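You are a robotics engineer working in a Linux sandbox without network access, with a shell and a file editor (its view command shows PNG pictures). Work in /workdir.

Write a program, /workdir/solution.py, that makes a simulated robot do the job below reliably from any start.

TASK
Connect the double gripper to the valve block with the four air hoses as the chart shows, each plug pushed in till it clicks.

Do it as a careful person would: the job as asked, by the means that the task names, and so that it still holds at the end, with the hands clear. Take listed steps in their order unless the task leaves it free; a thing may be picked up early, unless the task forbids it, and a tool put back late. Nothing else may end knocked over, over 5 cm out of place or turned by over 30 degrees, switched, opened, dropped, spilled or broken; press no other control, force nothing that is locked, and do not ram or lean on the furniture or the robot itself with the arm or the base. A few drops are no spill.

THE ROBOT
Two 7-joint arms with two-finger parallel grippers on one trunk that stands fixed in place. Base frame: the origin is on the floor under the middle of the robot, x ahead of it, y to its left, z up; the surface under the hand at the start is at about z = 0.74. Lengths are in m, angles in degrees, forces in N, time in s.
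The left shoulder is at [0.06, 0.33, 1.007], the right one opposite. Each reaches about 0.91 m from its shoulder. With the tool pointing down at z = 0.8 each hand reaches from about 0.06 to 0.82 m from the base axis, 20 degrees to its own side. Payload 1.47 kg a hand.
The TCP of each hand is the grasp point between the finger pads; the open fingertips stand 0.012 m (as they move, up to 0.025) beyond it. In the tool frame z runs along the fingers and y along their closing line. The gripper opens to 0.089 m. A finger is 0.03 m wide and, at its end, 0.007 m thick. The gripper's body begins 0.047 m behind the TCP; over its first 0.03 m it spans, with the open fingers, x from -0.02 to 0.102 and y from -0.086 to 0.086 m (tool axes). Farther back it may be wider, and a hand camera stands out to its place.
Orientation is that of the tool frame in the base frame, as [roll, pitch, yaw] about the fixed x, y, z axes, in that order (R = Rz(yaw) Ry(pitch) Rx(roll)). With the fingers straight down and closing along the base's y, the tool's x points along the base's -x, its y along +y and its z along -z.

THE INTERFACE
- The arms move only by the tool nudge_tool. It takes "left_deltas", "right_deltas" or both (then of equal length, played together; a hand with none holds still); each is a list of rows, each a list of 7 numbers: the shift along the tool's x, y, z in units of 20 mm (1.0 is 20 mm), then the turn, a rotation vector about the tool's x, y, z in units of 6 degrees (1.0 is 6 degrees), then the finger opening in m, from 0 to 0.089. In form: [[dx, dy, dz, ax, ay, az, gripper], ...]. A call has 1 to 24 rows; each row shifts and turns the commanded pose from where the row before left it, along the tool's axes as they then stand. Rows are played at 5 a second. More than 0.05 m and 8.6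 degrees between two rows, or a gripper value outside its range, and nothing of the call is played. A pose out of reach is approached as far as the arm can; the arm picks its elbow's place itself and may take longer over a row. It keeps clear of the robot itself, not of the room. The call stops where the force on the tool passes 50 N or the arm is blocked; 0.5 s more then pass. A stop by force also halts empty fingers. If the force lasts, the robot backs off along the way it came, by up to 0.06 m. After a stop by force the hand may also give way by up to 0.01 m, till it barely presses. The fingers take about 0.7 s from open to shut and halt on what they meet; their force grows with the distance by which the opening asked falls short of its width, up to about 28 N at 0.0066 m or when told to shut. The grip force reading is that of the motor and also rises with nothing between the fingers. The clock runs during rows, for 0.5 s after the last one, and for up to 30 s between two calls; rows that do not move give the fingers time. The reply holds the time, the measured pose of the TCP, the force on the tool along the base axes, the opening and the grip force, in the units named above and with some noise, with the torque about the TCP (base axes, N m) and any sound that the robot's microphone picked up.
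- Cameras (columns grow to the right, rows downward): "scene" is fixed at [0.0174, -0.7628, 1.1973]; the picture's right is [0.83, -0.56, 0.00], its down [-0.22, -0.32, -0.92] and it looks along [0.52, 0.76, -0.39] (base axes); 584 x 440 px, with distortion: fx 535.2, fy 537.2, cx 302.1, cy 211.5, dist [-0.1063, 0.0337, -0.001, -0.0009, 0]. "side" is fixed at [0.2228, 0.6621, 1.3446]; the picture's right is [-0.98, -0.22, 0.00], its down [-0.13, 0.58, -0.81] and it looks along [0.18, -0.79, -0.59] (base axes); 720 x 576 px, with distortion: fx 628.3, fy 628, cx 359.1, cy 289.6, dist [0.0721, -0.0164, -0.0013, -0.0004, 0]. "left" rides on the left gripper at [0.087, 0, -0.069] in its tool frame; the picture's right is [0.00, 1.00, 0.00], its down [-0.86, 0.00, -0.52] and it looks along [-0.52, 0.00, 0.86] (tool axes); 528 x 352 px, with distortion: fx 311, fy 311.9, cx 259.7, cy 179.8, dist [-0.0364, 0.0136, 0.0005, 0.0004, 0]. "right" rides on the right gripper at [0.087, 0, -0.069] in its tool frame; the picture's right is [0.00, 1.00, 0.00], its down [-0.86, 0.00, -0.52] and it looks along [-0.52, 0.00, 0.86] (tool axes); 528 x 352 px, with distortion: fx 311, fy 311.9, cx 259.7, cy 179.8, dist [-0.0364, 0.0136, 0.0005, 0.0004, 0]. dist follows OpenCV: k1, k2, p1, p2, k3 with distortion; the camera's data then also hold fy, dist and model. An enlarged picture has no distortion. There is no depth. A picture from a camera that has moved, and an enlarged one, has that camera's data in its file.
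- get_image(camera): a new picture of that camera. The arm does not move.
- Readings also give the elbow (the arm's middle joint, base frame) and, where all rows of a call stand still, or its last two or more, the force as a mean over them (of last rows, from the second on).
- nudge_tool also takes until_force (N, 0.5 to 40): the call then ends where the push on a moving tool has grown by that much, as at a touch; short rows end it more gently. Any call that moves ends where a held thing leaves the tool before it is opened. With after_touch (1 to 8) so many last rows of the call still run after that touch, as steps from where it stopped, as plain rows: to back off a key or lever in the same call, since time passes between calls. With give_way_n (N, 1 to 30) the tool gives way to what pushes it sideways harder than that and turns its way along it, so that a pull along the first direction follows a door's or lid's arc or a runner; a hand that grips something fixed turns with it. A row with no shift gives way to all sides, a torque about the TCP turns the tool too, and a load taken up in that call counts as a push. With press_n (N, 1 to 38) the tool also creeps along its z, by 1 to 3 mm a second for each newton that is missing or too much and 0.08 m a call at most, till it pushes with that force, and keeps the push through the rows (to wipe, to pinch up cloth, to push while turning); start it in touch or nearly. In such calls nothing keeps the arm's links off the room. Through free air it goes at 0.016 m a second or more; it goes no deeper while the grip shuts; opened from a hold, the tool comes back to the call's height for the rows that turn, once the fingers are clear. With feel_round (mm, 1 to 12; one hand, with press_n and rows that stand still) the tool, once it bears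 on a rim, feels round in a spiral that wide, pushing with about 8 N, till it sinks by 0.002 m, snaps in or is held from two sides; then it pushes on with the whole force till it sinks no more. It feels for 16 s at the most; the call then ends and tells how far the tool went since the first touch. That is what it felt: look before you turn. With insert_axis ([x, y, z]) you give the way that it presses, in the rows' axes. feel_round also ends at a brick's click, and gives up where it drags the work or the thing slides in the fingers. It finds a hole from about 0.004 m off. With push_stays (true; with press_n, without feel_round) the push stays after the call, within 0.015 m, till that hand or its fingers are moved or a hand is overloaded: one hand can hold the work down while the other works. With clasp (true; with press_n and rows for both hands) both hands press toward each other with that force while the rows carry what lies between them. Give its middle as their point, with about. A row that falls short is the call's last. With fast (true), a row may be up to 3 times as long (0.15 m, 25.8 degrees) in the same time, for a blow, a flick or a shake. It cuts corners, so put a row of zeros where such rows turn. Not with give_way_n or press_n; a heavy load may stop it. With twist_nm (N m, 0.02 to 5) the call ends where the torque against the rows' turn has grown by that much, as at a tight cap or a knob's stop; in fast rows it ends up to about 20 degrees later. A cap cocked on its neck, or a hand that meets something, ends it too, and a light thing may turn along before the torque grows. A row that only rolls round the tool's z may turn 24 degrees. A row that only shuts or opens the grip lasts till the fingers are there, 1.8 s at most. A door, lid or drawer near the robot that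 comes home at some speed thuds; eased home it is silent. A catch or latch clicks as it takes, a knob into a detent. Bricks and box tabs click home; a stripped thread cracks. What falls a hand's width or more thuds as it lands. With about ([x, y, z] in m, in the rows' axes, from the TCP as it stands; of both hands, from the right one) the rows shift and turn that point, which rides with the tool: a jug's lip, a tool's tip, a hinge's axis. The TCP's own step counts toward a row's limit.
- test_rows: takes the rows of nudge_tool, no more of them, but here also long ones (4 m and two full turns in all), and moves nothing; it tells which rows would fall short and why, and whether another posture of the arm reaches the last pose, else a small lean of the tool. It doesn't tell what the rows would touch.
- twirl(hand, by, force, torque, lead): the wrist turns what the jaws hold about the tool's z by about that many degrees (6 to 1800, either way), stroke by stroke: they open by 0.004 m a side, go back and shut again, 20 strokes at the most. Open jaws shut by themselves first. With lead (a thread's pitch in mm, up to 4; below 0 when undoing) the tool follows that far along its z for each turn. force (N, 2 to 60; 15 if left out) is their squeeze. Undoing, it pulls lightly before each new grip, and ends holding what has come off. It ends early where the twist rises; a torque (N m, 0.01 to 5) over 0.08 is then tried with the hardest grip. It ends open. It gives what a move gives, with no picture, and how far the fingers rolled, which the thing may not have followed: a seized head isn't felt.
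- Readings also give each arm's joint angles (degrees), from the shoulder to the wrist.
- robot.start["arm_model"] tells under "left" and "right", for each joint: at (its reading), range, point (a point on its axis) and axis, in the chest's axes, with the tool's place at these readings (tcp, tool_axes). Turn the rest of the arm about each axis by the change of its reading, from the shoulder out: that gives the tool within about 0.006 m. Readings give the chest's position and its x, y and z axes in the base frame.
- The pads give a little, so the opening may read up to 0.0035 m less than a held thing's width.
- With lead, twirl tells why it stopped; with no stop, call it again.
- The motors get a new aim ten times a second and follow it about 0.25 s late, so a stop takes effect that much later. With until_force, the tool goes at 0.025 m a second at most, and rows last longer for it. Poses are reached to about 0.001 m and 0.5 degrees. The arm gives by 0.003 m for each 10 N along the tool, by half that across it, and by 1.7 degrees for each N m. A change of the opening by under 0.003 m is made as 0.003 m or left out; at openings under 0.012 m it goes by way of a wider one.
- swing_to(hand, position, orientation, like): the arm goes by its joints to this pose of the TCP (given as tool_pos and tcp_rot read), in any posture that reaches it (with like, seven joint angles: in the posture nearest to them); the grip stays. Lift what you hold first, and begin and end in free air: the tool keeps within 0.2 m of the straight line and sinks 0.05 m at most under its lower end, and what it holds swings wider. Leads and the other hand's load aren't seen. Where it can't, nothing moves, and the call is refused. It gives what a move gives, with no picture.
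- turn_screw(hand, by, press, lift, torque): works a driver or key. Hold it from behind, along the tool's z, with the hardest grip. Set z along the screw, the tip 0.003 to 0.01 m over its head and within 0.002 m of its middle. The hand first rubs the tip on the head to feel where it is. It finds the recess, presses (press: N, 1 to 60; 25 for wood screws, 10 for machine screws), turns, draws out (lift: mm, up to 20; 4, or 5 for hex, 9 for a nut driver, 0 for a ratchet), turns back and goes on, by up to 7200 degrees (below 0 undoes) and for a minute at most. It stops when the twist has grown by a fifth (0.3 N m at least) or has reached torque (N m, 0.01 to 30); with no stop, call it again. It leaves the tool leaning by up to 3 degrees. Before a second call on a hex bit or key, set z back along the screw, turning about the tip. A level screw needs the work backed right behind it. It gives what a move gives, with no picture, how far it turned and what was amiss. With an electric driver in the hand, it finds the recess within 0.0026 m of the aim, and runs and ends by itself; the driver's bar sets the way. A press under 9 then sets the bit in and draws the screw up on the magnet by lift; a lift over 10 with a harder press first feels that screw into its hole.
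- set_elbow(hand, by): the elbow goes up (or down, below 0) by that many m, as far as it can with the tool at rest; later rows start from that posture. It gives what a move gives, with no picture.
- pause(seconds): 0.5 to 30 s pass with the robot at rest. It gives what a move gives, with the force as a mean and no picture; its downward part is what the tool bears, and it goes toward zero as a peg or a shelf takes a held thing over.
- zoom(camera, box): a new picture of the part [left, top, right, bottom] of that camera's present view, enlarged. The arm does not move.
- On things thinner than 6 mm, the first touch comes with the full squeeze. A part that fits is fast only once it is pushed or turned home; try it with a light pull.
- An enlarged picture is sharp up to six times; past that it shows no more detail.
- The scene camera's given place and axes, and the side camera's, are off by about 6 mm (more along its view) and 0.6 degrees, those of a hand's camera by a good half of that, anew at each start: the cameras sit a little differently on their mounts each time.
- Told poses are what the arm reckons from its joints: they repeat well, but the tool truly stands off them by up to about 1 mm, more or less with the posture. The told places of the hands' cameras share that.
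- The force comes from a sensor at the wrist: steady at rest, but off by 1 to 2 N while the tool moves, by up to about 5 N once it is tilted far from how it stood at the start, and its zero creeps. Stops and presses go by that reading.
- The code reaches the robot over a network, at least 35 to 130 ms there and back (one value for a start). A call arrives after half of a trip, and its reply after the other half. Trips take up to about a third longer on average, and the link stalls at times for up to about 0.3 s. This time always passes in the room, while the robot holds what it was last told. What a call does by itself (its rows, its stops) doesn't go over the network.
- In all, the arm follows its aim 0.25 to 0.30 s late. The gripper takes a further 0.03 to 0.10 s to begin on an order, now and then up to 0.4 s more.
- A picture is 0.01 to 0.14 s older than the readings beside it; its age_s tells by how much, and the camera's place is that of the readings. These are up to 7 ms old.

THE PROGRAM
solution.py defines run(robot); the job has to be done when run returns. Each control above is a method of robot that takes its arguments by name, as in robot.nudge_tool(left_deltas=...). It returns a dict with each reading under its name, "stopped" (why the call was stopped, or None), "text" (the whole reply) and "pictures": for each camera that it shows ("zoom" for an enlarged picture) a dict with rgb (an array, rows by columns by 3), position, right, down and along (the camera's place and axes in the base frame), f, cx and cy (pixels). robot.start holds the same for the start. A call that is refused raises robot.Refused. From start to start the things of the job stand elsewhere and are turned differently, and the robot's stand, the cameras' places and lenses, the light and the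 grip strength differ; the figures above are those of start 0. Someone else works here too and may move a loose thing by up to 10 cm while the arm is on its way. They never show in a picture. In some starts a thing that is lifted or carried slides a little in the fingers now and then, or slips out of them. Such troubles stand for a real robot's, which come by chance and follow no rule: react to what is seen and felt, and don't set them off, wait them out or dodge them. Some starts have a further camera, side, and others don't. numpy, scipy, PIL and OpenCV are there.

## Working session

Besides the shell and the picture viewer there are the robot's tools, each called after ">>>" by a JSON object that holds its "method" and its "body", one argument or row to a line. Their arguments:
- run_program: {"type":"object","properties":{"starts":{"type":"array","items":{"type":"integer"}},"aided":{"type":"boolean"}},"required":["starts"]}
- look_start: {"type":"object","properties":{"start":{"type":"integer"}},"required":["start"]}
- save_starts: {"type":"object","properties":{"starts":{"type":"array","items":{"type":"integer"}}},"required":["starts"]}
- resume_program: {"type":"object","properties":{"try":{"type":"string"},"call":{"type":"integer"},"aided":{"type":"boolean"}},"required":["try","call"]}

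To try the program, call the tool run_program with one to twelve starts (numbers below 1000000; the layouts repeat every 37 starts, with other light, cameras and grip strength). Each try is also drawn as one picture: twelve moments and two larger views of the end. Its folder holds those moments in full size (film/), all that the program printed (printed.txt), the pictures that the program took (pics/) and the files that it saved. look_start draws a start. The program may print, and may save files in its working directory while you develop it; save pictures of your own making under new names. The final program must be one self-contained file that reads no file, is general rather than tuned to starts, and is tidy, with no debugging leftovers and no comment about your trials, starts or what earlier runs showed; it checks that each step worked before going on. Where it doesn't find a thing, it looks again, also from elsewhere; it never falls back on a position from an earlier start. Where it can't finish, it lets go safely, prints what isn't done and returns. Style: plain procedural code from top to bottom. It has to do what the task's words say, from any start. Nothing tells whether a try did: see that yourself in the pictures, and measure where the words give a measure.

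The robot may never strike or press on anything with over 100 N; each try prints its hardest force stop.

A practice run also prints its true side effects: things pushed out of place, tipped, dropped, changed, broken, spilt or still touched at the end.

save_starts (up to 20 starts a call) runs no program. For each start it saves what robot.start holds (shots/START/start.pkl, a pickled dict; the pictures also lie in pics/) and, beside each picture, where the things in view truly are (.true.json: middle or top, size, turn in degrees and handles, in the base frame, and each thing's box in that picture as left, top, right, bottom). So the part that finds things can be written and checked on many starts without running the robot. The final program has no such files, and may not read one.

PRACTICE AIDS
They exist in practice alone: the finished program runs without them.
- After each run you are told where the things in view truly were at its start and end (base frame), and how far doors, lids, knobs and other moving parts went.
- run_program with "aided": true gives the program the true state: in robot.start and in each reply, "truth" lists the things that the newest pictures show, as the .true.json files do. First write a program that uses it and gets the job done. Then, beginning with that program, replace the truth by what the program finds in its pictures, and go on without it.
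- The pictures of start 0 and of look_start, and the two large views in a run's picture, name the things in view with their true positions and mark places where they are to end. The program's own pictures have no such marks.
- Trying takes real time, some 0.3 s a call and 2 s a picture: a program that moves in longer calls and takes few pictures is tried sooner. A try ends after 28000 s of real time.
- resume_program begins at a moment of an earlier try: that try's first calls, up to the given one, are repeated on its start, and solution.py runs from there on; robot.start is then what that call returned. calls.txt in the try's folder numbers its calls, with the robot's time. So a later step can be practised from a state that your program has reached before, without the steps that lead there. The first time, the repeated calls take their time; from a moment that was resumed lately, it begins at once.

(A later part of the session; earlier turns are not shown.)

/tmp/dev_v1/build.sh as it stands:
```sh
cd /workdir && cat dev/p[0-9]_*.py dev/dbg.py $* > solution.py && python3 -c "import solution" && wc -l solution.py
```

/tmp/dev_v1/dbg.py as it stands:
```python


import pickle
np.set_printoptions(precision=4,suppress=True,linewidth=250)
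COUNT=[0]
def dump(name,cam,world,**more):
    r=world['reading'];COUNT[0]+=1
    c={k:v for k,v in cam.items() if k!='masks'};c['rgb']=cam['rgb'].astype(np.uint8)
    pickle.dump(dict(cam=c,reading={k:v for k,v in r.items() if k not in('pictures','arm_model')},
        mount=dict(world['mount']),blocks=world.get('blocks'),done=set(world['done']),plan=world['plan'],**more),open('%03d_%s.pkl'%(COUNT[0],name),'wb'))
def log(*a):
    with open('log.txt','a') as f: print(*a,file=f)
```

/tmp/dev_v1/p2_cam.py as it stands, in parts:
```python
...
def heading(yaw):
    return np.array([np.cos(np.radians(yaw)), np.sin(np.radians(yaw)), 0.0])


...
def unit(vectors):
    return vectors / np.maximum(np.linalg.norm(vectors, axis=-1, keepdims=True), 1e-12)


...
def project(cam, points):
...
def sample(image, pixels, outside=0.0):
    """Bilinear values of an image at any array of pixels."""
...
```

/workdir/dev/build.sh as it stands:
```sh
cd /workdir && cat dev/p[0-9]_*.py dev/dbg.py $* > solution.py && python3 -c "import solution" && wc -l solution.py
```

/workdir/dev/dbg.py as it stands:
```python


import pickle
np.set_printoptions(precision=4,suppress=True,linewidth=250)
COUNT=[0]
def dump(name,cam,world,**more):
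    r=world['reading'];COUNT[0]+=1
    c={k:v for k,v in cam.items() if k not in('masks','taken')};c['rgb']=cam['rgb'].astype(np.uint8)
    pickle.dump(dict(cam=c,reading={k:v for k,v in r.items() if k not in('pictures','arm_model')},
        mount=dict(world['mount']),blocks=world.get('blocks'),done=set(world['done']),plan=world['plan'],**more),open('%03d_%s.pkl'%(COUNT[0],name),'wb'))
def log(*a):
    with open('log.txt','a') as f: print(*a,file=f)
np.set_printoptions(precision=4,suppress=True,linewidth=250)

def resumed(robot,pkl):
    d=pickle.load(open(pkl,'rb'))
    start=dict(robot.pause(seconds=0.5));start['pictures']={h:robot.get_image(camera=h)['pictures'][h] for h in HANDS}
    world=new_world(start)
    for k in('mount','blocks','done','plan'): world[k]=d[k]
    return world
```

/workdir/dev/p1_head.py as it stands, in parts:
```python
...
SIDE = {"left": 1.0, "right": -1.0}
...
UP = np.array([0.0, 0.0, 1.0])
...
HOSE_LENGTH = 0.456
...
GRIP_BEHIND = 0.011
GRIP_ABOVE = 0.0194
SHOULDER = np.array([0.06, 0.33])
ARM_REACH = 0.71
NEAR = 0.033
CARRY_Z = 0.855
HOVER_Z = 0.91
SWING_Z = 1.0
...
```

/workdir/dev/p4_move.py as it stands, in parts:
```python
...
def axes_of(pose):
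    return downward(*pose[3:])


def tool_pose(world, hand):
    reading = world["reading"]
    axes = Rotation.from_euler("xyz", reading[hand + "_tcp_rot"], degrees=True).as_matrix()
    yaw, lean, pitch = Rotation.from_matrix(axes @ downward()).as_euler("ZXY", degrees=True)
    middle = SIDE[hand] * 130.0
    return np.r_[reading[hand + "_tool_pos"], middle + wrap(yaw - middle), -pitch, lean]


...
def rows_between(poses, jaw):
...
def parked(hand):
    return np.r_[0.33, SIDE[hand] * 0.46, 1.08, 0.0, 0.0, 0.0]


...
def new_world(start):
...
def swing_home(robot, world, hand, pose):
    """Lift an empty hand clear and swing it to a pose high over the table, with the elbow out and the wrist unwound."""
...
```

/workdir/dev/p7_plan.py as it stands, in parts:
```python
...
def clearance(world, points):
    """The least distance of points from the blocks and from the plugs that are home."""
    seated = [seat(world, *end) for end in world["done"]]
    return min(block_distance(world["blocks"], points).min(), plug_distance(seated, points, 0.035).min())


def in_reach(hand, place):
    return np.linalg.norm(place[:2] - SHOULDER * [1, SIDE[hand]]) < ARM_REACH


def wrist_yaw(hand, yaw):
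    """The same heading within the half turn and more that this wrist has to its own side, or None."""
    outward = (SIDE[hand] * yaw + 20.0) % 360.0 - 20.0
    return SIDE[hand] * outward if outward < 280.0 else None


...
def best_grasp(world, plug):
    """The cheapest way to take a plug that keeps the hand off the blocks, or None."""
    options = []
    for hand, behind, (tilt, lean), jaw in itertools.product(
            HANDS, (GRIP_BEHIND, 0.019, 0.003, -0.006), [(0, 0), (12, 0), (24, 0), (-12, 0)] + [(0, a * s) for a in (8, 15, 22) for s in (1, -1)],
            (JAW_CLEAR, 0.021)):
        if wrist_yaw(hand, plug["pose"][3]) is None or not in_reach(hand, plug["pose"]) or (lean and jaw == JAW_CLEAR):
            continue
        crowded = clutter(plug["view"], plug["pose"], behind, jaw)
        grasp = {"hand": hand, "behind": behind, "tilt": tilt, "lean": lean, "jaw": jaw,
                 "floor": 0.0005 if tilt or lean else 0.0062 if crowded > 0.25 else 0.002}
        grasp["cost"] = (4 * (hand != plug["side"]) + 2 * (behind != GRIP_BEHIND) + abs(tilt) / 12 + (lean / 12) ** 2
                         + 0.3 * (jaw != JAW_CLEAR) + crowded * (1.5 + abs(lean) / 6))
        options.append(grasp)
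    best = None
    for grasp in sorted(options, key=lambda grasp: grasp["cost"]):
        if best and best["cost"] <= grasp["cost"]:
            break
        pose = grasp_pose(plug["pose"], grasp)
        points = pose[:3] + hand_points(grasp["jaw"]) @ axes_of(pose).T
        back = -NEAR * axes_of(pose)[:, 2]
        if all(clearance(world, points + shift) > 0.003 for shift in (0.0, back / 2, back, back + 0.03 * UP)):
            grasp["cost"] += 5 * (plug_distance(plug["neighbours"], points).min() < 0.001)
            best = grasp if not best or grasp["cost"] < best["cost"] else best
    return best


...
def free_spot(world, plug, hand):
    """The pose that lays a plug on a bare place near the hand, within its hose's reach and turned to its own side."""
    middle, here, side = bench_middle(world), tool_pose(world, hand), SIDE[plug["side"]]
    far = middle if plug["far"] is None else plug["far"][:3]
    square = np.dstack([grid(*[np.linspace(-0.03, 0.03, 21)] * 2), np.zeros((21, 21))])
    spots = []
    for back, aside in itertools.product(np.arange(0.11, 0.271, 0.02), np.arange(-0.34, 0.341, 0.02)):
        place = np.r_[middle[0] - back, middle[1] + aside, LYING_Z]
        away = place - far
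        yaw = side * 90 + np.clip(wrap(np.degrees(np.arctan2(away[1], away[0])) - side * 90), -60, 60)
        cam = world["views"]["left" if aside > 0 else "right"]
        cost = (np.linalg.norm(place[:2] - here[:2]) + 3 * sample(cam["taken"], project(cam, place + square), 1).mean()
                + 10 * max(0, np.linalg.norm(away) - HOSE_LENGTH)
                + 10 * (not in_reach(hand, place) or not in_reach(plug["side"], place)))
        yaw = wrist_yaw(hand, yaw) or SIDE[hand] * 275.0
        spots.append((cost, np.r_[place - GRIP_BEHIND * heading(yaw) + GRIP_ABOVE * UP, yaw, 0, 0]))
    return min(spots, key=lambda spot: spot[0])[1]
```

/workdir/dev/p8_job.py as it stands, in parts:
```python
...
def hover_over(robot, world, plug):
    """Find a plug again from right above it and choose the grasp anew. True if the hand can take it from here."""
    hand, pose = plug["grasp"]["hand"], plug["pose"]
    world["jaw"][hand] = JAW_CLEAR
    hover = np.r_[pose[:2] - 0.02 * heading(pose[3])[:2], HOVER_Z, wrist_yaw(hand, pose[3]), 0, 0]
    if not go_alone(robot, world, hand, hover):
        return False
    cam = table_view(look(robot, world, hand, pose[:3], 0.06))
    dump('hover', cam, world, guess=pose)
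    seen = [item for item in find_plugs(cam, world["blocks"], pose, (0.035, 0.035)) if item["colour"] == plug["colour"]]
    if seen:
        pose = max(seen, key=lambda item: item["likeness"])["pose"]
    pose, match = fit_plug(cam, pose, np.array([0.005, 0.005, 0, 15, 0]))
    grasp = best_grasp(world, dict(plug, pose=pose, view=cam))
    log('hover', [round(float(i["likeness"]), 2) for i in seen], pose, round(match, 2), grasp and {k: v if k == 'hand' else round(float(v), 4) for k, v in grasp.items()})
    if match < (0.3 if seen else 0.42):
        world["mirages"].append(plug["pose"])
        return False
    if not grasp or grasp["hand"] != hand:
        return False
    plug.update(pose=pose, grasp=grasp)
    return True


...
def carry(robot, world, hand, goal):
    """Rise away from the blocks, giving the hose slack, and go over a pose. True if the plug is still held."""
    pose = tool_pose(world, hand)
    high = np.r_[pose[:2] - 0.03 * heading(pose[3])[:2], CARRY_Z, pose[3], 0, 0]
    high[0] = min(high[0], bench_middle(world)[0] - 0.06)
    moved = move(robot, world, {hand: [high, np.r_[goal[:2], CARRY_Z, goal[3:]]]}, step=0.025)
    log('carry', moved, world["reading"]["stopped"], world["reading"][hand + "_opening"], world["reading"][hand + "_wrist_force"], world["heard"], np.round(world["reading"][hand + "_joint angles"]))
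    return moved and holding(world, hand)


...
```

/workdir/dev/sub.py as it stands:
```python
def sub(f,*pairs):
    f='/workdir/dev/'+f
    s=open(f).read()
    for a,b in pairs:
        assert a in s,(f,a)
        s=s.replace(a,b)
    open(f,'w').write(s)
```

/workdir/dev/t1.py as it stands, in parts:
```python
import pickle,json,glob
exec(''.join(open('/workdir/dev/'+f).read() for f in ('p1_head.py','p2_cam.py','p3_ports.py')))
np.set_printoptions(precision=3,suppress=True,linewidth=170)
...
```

View /workdir/runs/017_start33/film.png

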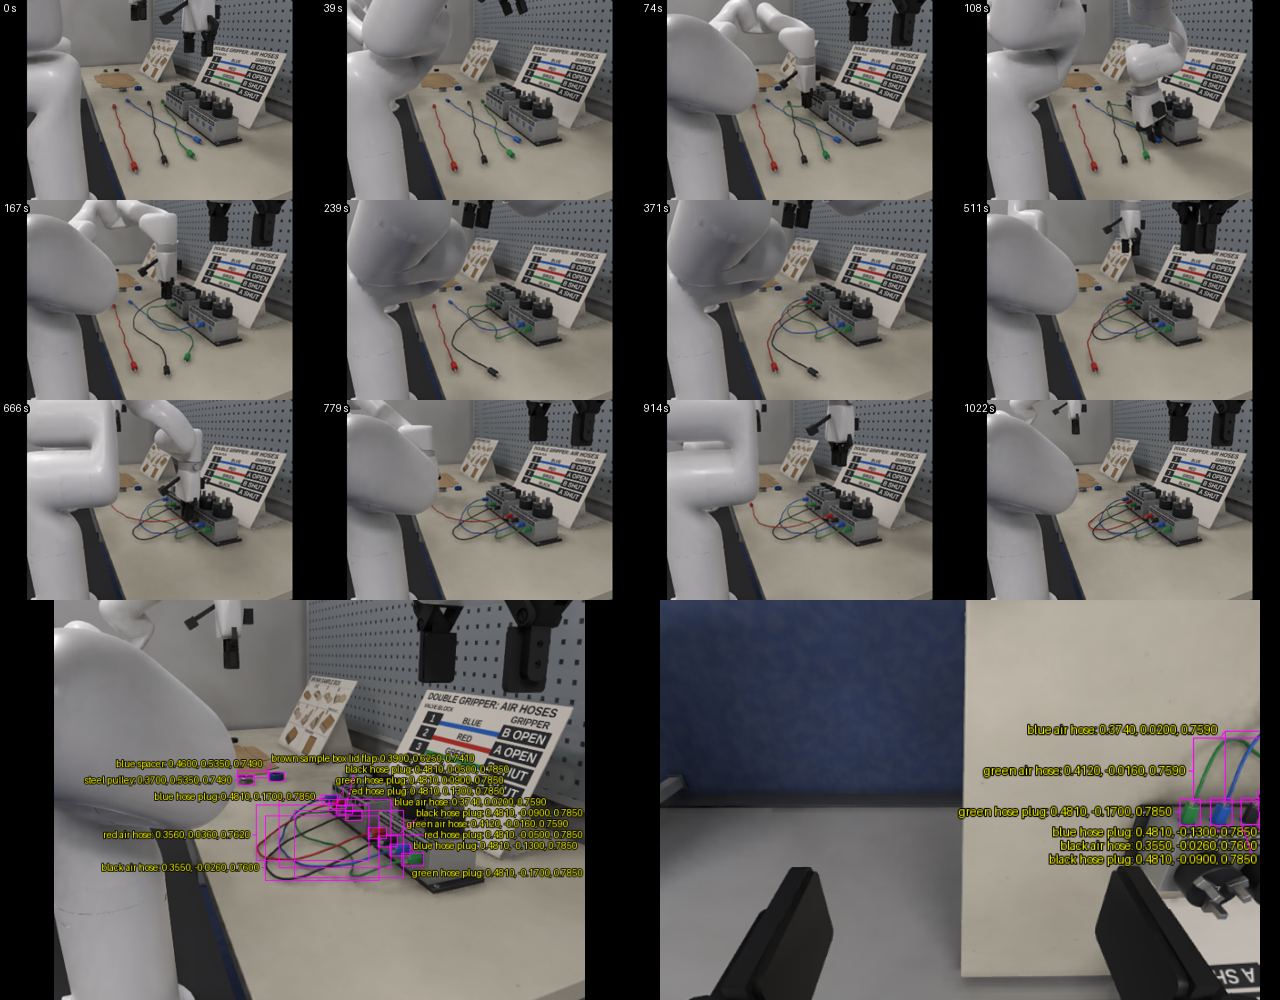

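```bash
cd /workdir; grep -E "^(!|== take.* red|lay|pull)" runs/017_start33/log.txt | grep -v "as much as" | cut -c1-330; grep -E "^hover" runs/017_start33/log.txt | cut -c1-70 | tail -11; grep -B2 -A2 "^!move None" runs/017_start14/log.txt | cut -c1-300; grep -h "^carry" runs/017*/log.txt | sed 's/.*\] \[//;s/\]//' | python3 -c "
import sys,numpy as np
a=np.array([[float(x) for x in l.split()] for l in sys.stdin]);print(a.min(0),a.max(0))"; cat dev/kin.py | head -40
```

```text
== take 237.2 red right False None
!move None {'right': array([-0.0003, -0.0005,  0.0248, -0.5759,  0.2   , -0.1   ])} ["right hand out of reach, approached as far as the arm can: row 1 (row 1: the arm would meet the robot's body; short by 0.004 m and 0.0 degrees)"]
== take 326.1 red left False None
== take 417.2 red right False None
!move None {'right': array([ 0.0002, -0.0001,  0.0226, -0.333 ,  0.1   , -0.1   ])} ["right hand out of reach, approached as far as the arm can: row 1 (row 1: the arm would meet the robot's body; short by 0.008 m and 0.0 degrees)"]
!move None {'right': array([-0.0006,  0.0001,  0.0333, -0.333 ,  0.1   , -0.1   ])} ["right hand out of reach, approached as far as the arm can: row 3 (row 3: the arm would meet the robot's body; short by 0.004 m and 0.0 degrees)"]
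== take 484.3 red right False None
!move None {'right': array([-0.0005,  0.    ,  0.0147,  0.5852, -0.1   , -0.1   ])} ["right hand out of reach, approached as far as the arm can: row 1 (row 1: the arm would meet the robot's body; short by 0.007 m and 0.0 degrees)"]
!move None {'right': array([-0.0004,  0.    ,  0.0328,  0.5852, -0.1   , -0.1   ])} ["right hand out of reach, approached as far as the arm can: row 1 (row 1: the arm would meet the robot's body; short by 0.003 m and 0.0 degrees)"]
== take 524.7 red right False None
!move None {'right': array([-0.0003,  0.0002,  0.0184, -0.7511, -0.3   , -0.1   ])} ["right hand out of reach, approached as far as the arm can: row 1 (row 1: the arm would meet the robot's body; short by 0.008 m and 0.0 degrees)"]
!move None {'right': array([-0.0003,  0.0002,  0.0364, -0.6511, -0.3   , -0.1   ])} ["right hand out of reach, approached as far as the arm can: row 1 (row 1: the arm would meet the robot's body; short by 0.004 m and 0.0 degrees)"]
== take 565.3 red left True True
pull 0.26 0.4114045561341312 87.09378326243332
lay [ 0.2592  0.3295  0.767  86.6422  0.      0.    ]
!move None {'left': array([ 0.0005,  0.0006,  0.0161, -0.142 ,  0.1   ,  0.1   ])} ["left hand out of reach, approached as far as the arm can: row 4 (row 4: the arm would meet the robot's body; short by 0.016 m and 0.0 degrees)"]
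!move None {'left': array([ 0.0003,  0.0005,  0.035 , -0.1419,  0.1   ,  0.2   ])} ["left hand out of reach, approached as far as the arm can: row 2 (row 2: the arm would meet the robot's body; short by 0.004 m and 0.0 degrees)"]
== take 633.6 red right False None
== take 677.6 red left False None
!move None {'left': array([0.0008, 0.0007, 0.0169, 0.1061, 0.1   , 0.1   ])} ["left hand out of reach, approached as far as the arm can: row 4 (row 4: the arm would meet the robot's body; short by 0.017 m and 0.0 degrees)"]
== take 731.3 red left False None
!move None {'left': array([-0.0001, -0.0001,  0.0099,  0.0767, -0.    ,  0.2   ])} ["left hand out of reach, approached as far as the arm can: row 4 (row 4: the arm would meet the robot's body; short by 0.009 m and 0.0 degrees)"]
== take 766.8 red left False None
!move None {'left': array([0.0004, 0.0004, 0.0153, 0.1536, 0.1   , 0.    ])} ["left hand out of reach, approached as far as the arm can: row 4 (row 4: the arm would meet the robot's body; short by 0.015 m and 0.0 degrees)"]
== take 800.2 red right True True
pull 0.26 -0.2993827720103077 -89.58949564372017
lay [  0.2597  -0.2285   0.767  -89.5557   0.       0.    ]
== take 874.6 red right False None
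== take 919.5 red left False None
!move None {'left': array([ 0.0001,  0.0005,  0.0148,  0.1153, -0.1   ,  0.3   ])} ["left hand out of reach, approached as far as the arm can: row 4 (row 4: the arm would meet the robot's body; short by 0.015 m and 0.0 degrees)"]
== take 972.2 red left False None
hover [0.96] [  0.3109  -0.2877   0.7476 -72.9529   0.    ] 0.61 {'han
hover [1.0] [  0.227   -0.232    0.7476 -95.4028   0.    ] 0.62 {'hand
hover [1.0] [  0.2273  -0.2325   0.7476 -94.2742   0.    ] 0.61 {'hand
hover [1.0] [  0.2271  -0.2322   0.7476 -95.8172   0.    ] 0.56 {'hand
hover [1.0] [  0.2415  -0.1523   0.7476 -92.066    0.    ] 0.6 {'hand'
hover [1.0] [ 0.2571  0.3464  0.7476 96.4941  0.    ] 0.52 {'hand': 'l
hover [1.0] [ 0.2573  0.3466  0.7476 95.4233  0.    ] 0.51 {'hand': 'l
hover [1.0] [ 0.257   0.3463  0.7476 95.7464  0.    ] 0.5 {'hand': 'le
hover [1.0] [  0.2602  -0.2377   0.7476 -90.1889   0.    ] 0.61 {'hand
hover [1.0] [ 0.2625  0.2951  0.7476 87.9842  0.    ] 0.52 {'hand': 'l
hover [1.0] [ 0.2626  0.2951  0.7476 87.5494  0.    ] 0.53 {'hand': 'l
hover [0.85] [  0.2619  -0.3583   0.7476 -97.9031   0.    ] 0.6 {'hand': 'right', 'behind': 0.011, 'tilt': 0.0, 'lean': 0.0, 'jaw': 0.026, 'floor': 0.002, 'cost': 0.0}
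near [  0.2618  -0.358    0.7475 -97.0468   0.0322] 0.67
!move None {'right': array([ 0.0015, -0.0004,  0.0109,  0.0925,  0.2   ,  0.    ])} ["right hand out of reach, approached as far as the arm can: row 3 (row 3: the arm would meet the robot's body; short by 0.005 m and 0.0 degrees)"]
down [ 0.0015 -0.0004  0.0109  0.0925  0.2     0.    ] [-0.1, -0.4, 0.3] None
grip 0.0255 0.0
[-147.  -60.   34.   88.  -69.   43. -175.] [ -6.  83. 147. 175.  40.  89. -55.]
import numpy as np,pickle
from scipy.spatial.transform import Rotation as Rot
from scipy.optimize import least_squares
st=pickle.load(open('/workdir/shots/0/start.pkl','rb'))
def fk(h,q,pts=False):
    m=st['arm_model'][h];R=np.eye(3);t=np.zeros(3);P=[]
    for a,p,ax,qq in zip(m['at'],m['point'],m['axis'],q):
        P.append(R@p+t+[0,0,1.007])
        r=Rot.from_rotvec(np.array(ax)/np.linalg.norm(ax)*np.radians(qq-a)).as_matrix()
        t=R@(np.array(p)-r@p)+t;R=R@r
    T=R@m['tcp']+t+[0,0,1.007]
    return (T,R@np.array(m['tool_axes']).T,P) if pts else (T,R@np.array(m['tool_axes']).T)
def down(yaw=0,tilt=0):
    return Rot.from_euler('z',yaw,degrees=True).as_matrix()@Rot.from_euler('y',-tilt,degrees=True).as_matrix()@np.diag([-1.,1,-1])
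def ik(h,p,R,q0,j3):
    def f(q):
        T,M=fk(h,q);return np.r_[(T-p)*100,Rot.from_matrix(M.T@R).as_rotvec()*30,(q[2]-j3)*.1]
    r=least_squares(f,q0);return r.x,r.cost
if __name__=='__main__':
  np.set_printoptions(precision=2,suppress=True,linewidth=150)
  for p in ([0.5,-0.22,0.807],[0.62,-0.28,0.807],[0.68,-0.2,0.807]):
    print(p)
    for sg in (1,-1):
      q=np.array([15,20,0,120,0,60,-165.])
      for j3 in range(0,150,20):
        q,c=ik('right',np.array(p),down(0),q,sg*j3);print(q,round(c,3),fk('right',q,True)[2][3])
```

```bash
cd /workdir; cat > dev/e11.py <<'E'

def run(robot):
    world=new_world(robot.start);hand='right'
    swing_home(robot,world,'left',parked('left'))
    swing_home(robot,world,hand,np.r_[0.32,-0.2,1.1,0,-10,0])
    first=True
    for yaw,tilt,lean in ((-90,0,0),(-90,0,15),(-90,0,-15),(-90,12,0),(-45,0,0),(-135,0,0),(-180,0,0),(0,0,0)):
        log('yaw',yaw,'tilt',tilt,'lean',lean)
        for x in (0.19,0.22,0.25,0.28,0.31):
            o=''
            for y in (-0.05,-0.12,-0.19,-0.26,-0.33,-0.40,-0.47):
                h=np.r_[x,y,0.91,yaw,0,0];g=np.r_[x,y,0.765,yaw,tilt,lean];here=tool_pose(world,hand)
                r=robot.test_rows(right_deltas=rows_between([here,(here+h)/2,h,np.r_[h[:3],g[3:]],g],0.026))
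                bad='short' in r['text'] or 'out of reach' in r['text']
                if first and (bad or y==-0.05): log({k:v for k,v in r.items() if k!='pictures'});first=not bad
                o+=' '+('.' if not bad else 'B' if 'body' in r['text'] else 'J')
            log(x,o)
E
sh dev/build.sh dev/e11.py
```

```text
1043 solution.py
```

>>> {"method": "run_program", "body": {
  "starts": [33],
  "aided": true
}}

```text
start 33: the program ran to its end; ended at 37 s after 282 calls; force stops 0; side effects: none; picture: runs/018_start33/film.png
truly, at the start (base frame, m): blue air hose middle [0.397, 0.085, 0.744]; blue hose plug middle [0.347, 0.331, 0.748], turned -171.0 degrees; blue hose plug middle [0.453, -0.159, 0.748], turned -170.0 degrees; red air hose middle [0.249, 0.021, 0.743]; red hose plug middle [0.271, 0.271, 0.748], turned 175.0 degrees; red hose plug middle [0.227, -0.229, 0.748], turned 175.0 degrees; green air hose middle [0.445, 0.016, 0.743]; green hose plug middle [0.5, 0.259, 0.748], turned 166.0 degrees; green hose plug middle [0.393, -0.227, 0.748], turned 179.0 degrees; black air hose middle [0.372, 0.015, 0.744]; black hose plug middle [0.431, 0.258, 0.748], turned 172.0 degrees; black hose plug middle [0.311, -0.228, 0.748], turned 166.0 degrees; hose chart middle [0.748, 0.065, 0.873], turned -85.0 degrees
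truly, at the end (base frame, m): blue air hose middle [0.397, 0.085, 0.744]; blue hose plug middle [0.347, 0.331, 0.748], turned -171.0 degrees; blue hose plug middle [0.453, -0.159, 0.748], turned -170.0 degrees; red air hose middle [0.249, 0.021, 0.743]; red hose plug middle [0.271, 0.271, 0.748], turned 175.0 degrees; red hose plug middle [0.227, -0.229, 0.748], turned 175.0 degrees; green air hose middle [0.445, 0.016, 0.743]; green hose plug middle [0.5, 0.259, 0.748], turned 166.0 degrees; green hose plug middle [0.393, -0.227, 0.748], turned 179.0 degrees; black air hose middle [0.372, 0.015, 0.744]; black hose plug middle [0.431, 0.258, 0.748], turned 172.0 degrees; black hose plug middle [0.311, -0.228, 0.748], turned 166.0 degrees; steel pulley middle [0.37, 0.535, 0.749], turned -90.0 degrees; blue spacer middle [0.46, 0.535, 0.749], turned -90.0 degrees; brown sample box lid flap middle [0.39, 0.625, 0.741], turned to 0.0 degrees (shut 90.0, open 0.0); brown sample box lid middle [0.39, 0.716, 0.741], turned to 0.0 degrees (shut 90.0, open 0.0)
truly, parts that move: brown sample box lid flap turns from 90 (shut) to 0 (open) degrees: 0 at the start, 0 to 0 on the way, 0 at the end; brown sample box right lid wing turns from 90 (shut) to 0 (open) degrees: 0 at the start, 0 to 0 on the way, 0 at the end; brown sample box lid turns from 90 (shut) to 0 (open) degrees: 0 at the start, 0 to 0 on the way, 0 at the end
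```

```bash
cd /workdir; cut -c1-900 runs/018_start33/log.txt
```

```text
yaw -90 tilt 0 lean 0
{'stopped': None, 'text': 'every row is in reach', 'every row is in reach': '', 'truth': [{'name': 'blue air hose', 'centre': [0.397, 0.085, 0.744], 'corners': [[0.351, 0.31, 0.748], [0.45, -0.138, 0.748], [0.45, -0.138, 0.748], [0.351, 0.31, 0.748]], 'top_z': 0.748}, {'name': 'blue hose plug', 'centre': [0.347, 0.331, 0.748], 'size': [0.016, 0.016, 0.046], 'yaw': -171.0, 'tilt': 90, 'foot_top_z': [0.737, 0.758]}, {'name': 'blue hose plug', 'centre': [0.453, -0.159, 0.748], 'size': [0.016, 0.016, 0.046], 'yaw': -170.0, 'tilt': 90, 'foot_top_z': [0.737, 0.758]}, {'name': 'red air hose', 'centre': [0.249, 0.021, 0.743], 'corners': [[0.229, -0.208, 0.748], [0.229, -0.208, 0.748], [0.269, 0.249, 0.748], [0.269, 0.249, 0.748]], 'top_z': 0.748}, {'name': 'red hose plug', 'centre': [0.271, 0.271, 0.748], 'size': [0.016, 0.016, 0.046], 'yaw': 175.0, 'tilt': 90, 'foot_top_z': [0.737, 0.758]}, {'n
{'stopped': None, 'text': "right hand would fall short: row 4 (row 4: the arm would meet the robot's body; short by 0.059 m and 0.0 degrees; another posture of the arm reaches the last pose)", 'right hand would fall short': "row 4 (row 4: the arm would meet the robot's body; short by 0.059 m and 0.0 degrees; another posture of the arm reaches the last pose)", 'truth': [{'name': 'blue air hose', 'centre': [0.397, 0.085, 0.744], 'corners': [[0.351, 0.31, 0.748], [0.45, -0.138, 0.748], [0.45, -0.138, 0.748], [0.351, 0.31, 0.748]], 'top_z': 0.748}, {'name': 'blue hose plug', 'centre': [0.347, 0.331, 0.748], 'size': [0.016, 0.016, 0.046], 'yaw': -171.0, 'tilt': 90, 'foot_top_z': [0.737, 0.758]}, {'name': 'blue hose plug', 'centre': [0.453, -0.159, 0.748], 'size': [0.016, 0.016, 0.046], 'yaw': -170.0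, 'tilt': 90, 'foot_top_z': [0.737, 0.758]}, {'name': 'red air hose', 'centre': [0.249, 0.021, 
0.19  . . B B B B B
0.22  . . . B B B B
0.25  . . . B B B B
0.28  . . . . B B .
0.31  . . . . . . .
yaw -90 tilt 0 lean 15
0.19  B B B B B B B
0.22  . . B B B B B
0.25  . . B B B B B
0.28  . . . B B B B
0.31  . . . B B B B
yaw -90 tilt 0 lean -15
0.19  . . . B B B .
0.22  . . . B B B .
0.25  . . . . . . .
0.28  . . . . . . .
0.31  . . . . . . .
yaw -90 tilt 12 lean 0
0.19  . . . B B B B
0.22  . . . B B B B
0.25  . . . . B B B
0.28  . . . . . B B
0.31  . . . . . . .
yaw -45 tilt 0 lean 0
0.19  . . B B B B B
0.22  . . . B B B B
0.25  . . . B B B B
0.28  . . . . B B .
0.31  . . . . . . .
yaw -135 tilt 0 lean 0
0.19  . . B B B B B
0.22  . . . B B B B
0.25  . . . B B B B
0.28  . . . . B B .
0.31  . . . . . . .
yaw -180 tilt 0 lean 0
0.19  . . B B B B B
0.22  . . . B B B B
0.25  . . . B B B B
0.28  . . . . B B .
0.31  . . . . . . .
yaw 0 tilt 0 lean 0
0.19  . . B B B B B
0.22  . . . B B B B
0.25  . . . B B B B
0.28  . . . . B B .
0.31  . . . . . . .
```

```bash
cd /workdir; python3 - <<'E'
import glob,re,numpy as np
for f in sorted(glob.glob('runs/017*/log.txt')):
    for l in open(f):
        if l.startswith('== take'): t=l.strip()
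        if l.startswith('hover'): h=l[:60]
        if l.startswith('carry'):
            j=np.array(re.findall(r'\[([^\[\]]*)\]$',l.strip())[0].split(),float)
            if j[6]<-150 or j[1]<10 or j[0]<-120: print(f[5:16],t,h,j)
exec(open('dev/sub.py').read())
sub('p1_head.py',('ARM_REACH = 0.71\n','ARM_REACH = 0.71\nARM_FOLD = 0.235\nWRIST_LENGTH = 0.24\n'))
sub('p7_plan.py',
('''def in_reach(hand, place):
    return np.linalg.norm(place[:2] - SHOULDER * [1, SIDE[hand]]) < ARM_REACH
''','''def in_reach(hand, pose):
    """Whether the wrist is neither too near the shoulder nor too far from it, with the tool down at the table."""
    wrist = pose[:3] - WRIST_LENGTH * axes_of(pose)[:, 2]
    return ARM_FOLD < np.linalg.norm(wrist[:2] - SHOULDER * [1, SIDE[hand]]) < ARM_REACH


def off_shoulder(hand, place):
    """The nearest x and y at which the upright tool leaves the arm room to fold."""
    offset = place[:2] - SHOULDER * [1, SIDE[hand]]
    return place[:2] + unit(offset) * max(0.0, ARM_FOLD - np.linalg.norm(offset))
'''),
(''' or not in_reach(hand, plug["pose"]) or (lean''',''' or (lean'''),
('''        if all(clearance(world, points + shift) > 0.003 for shift in (0.0, back / 2, back, back + 0.03 * UP)):''',
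'''        if in_reach(grasp["hand"], pose) and all(clearance(world, points + shift) > 0.003
                                                 for shift in (0.0, back / 2, back, back + 0.03 * UP)):'''),
('''        cam = world["views"]["left" if aside > 0 else "right"]
        cost = (np.linalg.norm(place[:2] - here[:2]) + 3 * sample(cam["taken"], project(cam, place + square), 1).mean()
                + 10 * max(0, np.linalg.norm(away) - HOSE_LENGTH)
                + 10 * (not in_reach(hand, place) or not in_reach(plug["side"], place)))
        yaw = wrist_yaw(hand, yaw) or SIDE[hand] * 275.0
        spots.append((cost, np.r_[place - GRIP_BEHIND * heading(yaw) + GRIP_ABOVE * UP, yaw, 0, 0]))
''','''        yaw = wrist_yaw(hand, yaw) or SIDE[hand] * 275.0
        pose = np.r_[place - GRIP_BEHIND * heading(yaw) + GRIP_ABOVE * UP, yaw, 0, 0]
        cam = world["views"]["left" if aside > 0 else "right"]
        cost = (np.linalg.norm(place[:2] - here[:2]) + 3 * sample(cam["taken"], project(cam, place + square), 1).mean()
                + 10 * max(0, np.linalg.norm(away) - HOSE_LENGTH)
                + 10 * (not in_reach(hand, pose) or not in_reach(plug["side"], pose)))
        spots.append((cost, pose))
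'''))
sub('p8_job.py',
('hover = np.r_[pose[:2] - 0.02 * heading(pose[3])[:2], HOVER_Z,','hover = np.r_[off_shoulder(hand, pose[:3] - 0.02 * heading(pose[3])), HOVER_Z,'),
('high = np.r_[pose[:2] - 0.03 * heading(pose[3])[:2], CARRY_Z,','high = np.r_[off_shoulder(hand, pose[:3] - 0.03 * heading(pose[3])), CARRY_Z,'))
E
sh dev/build.sh
```

```text
017_start10 == take 138.8 red left False None hover [1.0] [ 0.3864  0.0309  0.7476 93.1984  0.    ] 0.61 { [-113.  -30.  140.  103.   23.   55. -162.]
017_start12 == take 307.4 red right False None hover [1.0] [  0.3686  -0.1814   0.7476 -94.0867   0.    ] 0 [-111.  -30.  136.  106.   25.   55. -166.]
017_start14 == take 89.2 green left False None hover [1.0] [ 0.4903  0.1094  0.7476 92.4312  0.    ] 0.55 { [-111.  -24.  147.  108.   16.   52. -152.]
017_start14 == take 178.8 black left False None hover [0.93] [ 0.3601  0.1359  0.7476 80.4579  0.    ] 0.59  [-101.  -34.  135.  101.   27.   57. -156.]
017_start14 == take 389.6 black right False None hover [0.74] [  0.2619  -0.3581   0.7476 -97.7488   0.    ]  [-106.   -8.  124.  131.   10.   44. -169.]
017_start33 == take 326.1 red left False None hover [1.0] [ 0.271   0.2707  0.7476 85.7744  0.    ] 0.53 { [ -84.   -2.  112.  136.    3.   43. -154.]
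017_start33 == take 565.3 red left True True hover [1.0] [  0.2271  -0.2322   0.7476 -95.8172   0.    ] 0 [-144.   83.  120.  168.  -59.   89.  -67.]
017_start33 == take 565.3 red left True True hover [1.0] [  0.2271  -0.2322   0.7476 -95.8172   0.    ] 0 [-147.   64.  140.  174.  -38.   68.  -64.]
017_start33 == take 633.6 red right False None hover [1.0] [  0.2415  -0.1523   0.7476 -92.066    0.    ] 0 [ -89.  -14.  124.  127.   16.   46. -155.]
017_start33 == take 800.2 red right True True hover [1.0] [ 0.257   0.3463  0.7476 95.7464  0.    ] 0.5 {' [ -19.  -60.   34.  175.   32.   64. -106.]
017_start33 == take 800.2 red right True True hover [1.0] [ 0.257   0.3463  0.7476 95.7464  0.    ] 0.5 {' [-11. -56.  44. 170.  40.  64. -94.]
017_start33 == take 874.6 red right False None hover [1.0] [  0.2602  -0.2377   0.7476 -90.1889   0.    ] 0 [ -95.  -12.  131.  127.   13.   46. -152.]
017_start33 == take 972.2 red left False None hover [1.0] [ 0.2626  0.2951  0.7476 87.5494  0.    ] 0.53 { [ -83.   -2.  112.  136.    2.   43. -153.]
017_start8/ == take 88.6 green right False None hover [1.0] [  0.5096  -0.2397   0.7476 -88.4302   0.    ] 0 [-111.   -4.  118.  135.    5.   43. -175.]
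017_start8/ == take 137.3 red right False None hover [1.0] [  0.3868  -0.2444   0.7476 -91.3668   0.    ] 0 [ -97.  -14.  119.  128.   18.   46. -169.]
017_start8/ == take 184.7 blue left False None hover [1.0] [ 0.405   0.0774  0.7476 95.569   0.    ] 0.56 { [-105.  -19.  134.  119.   18.   49. -161.]
1038 solution.py
```

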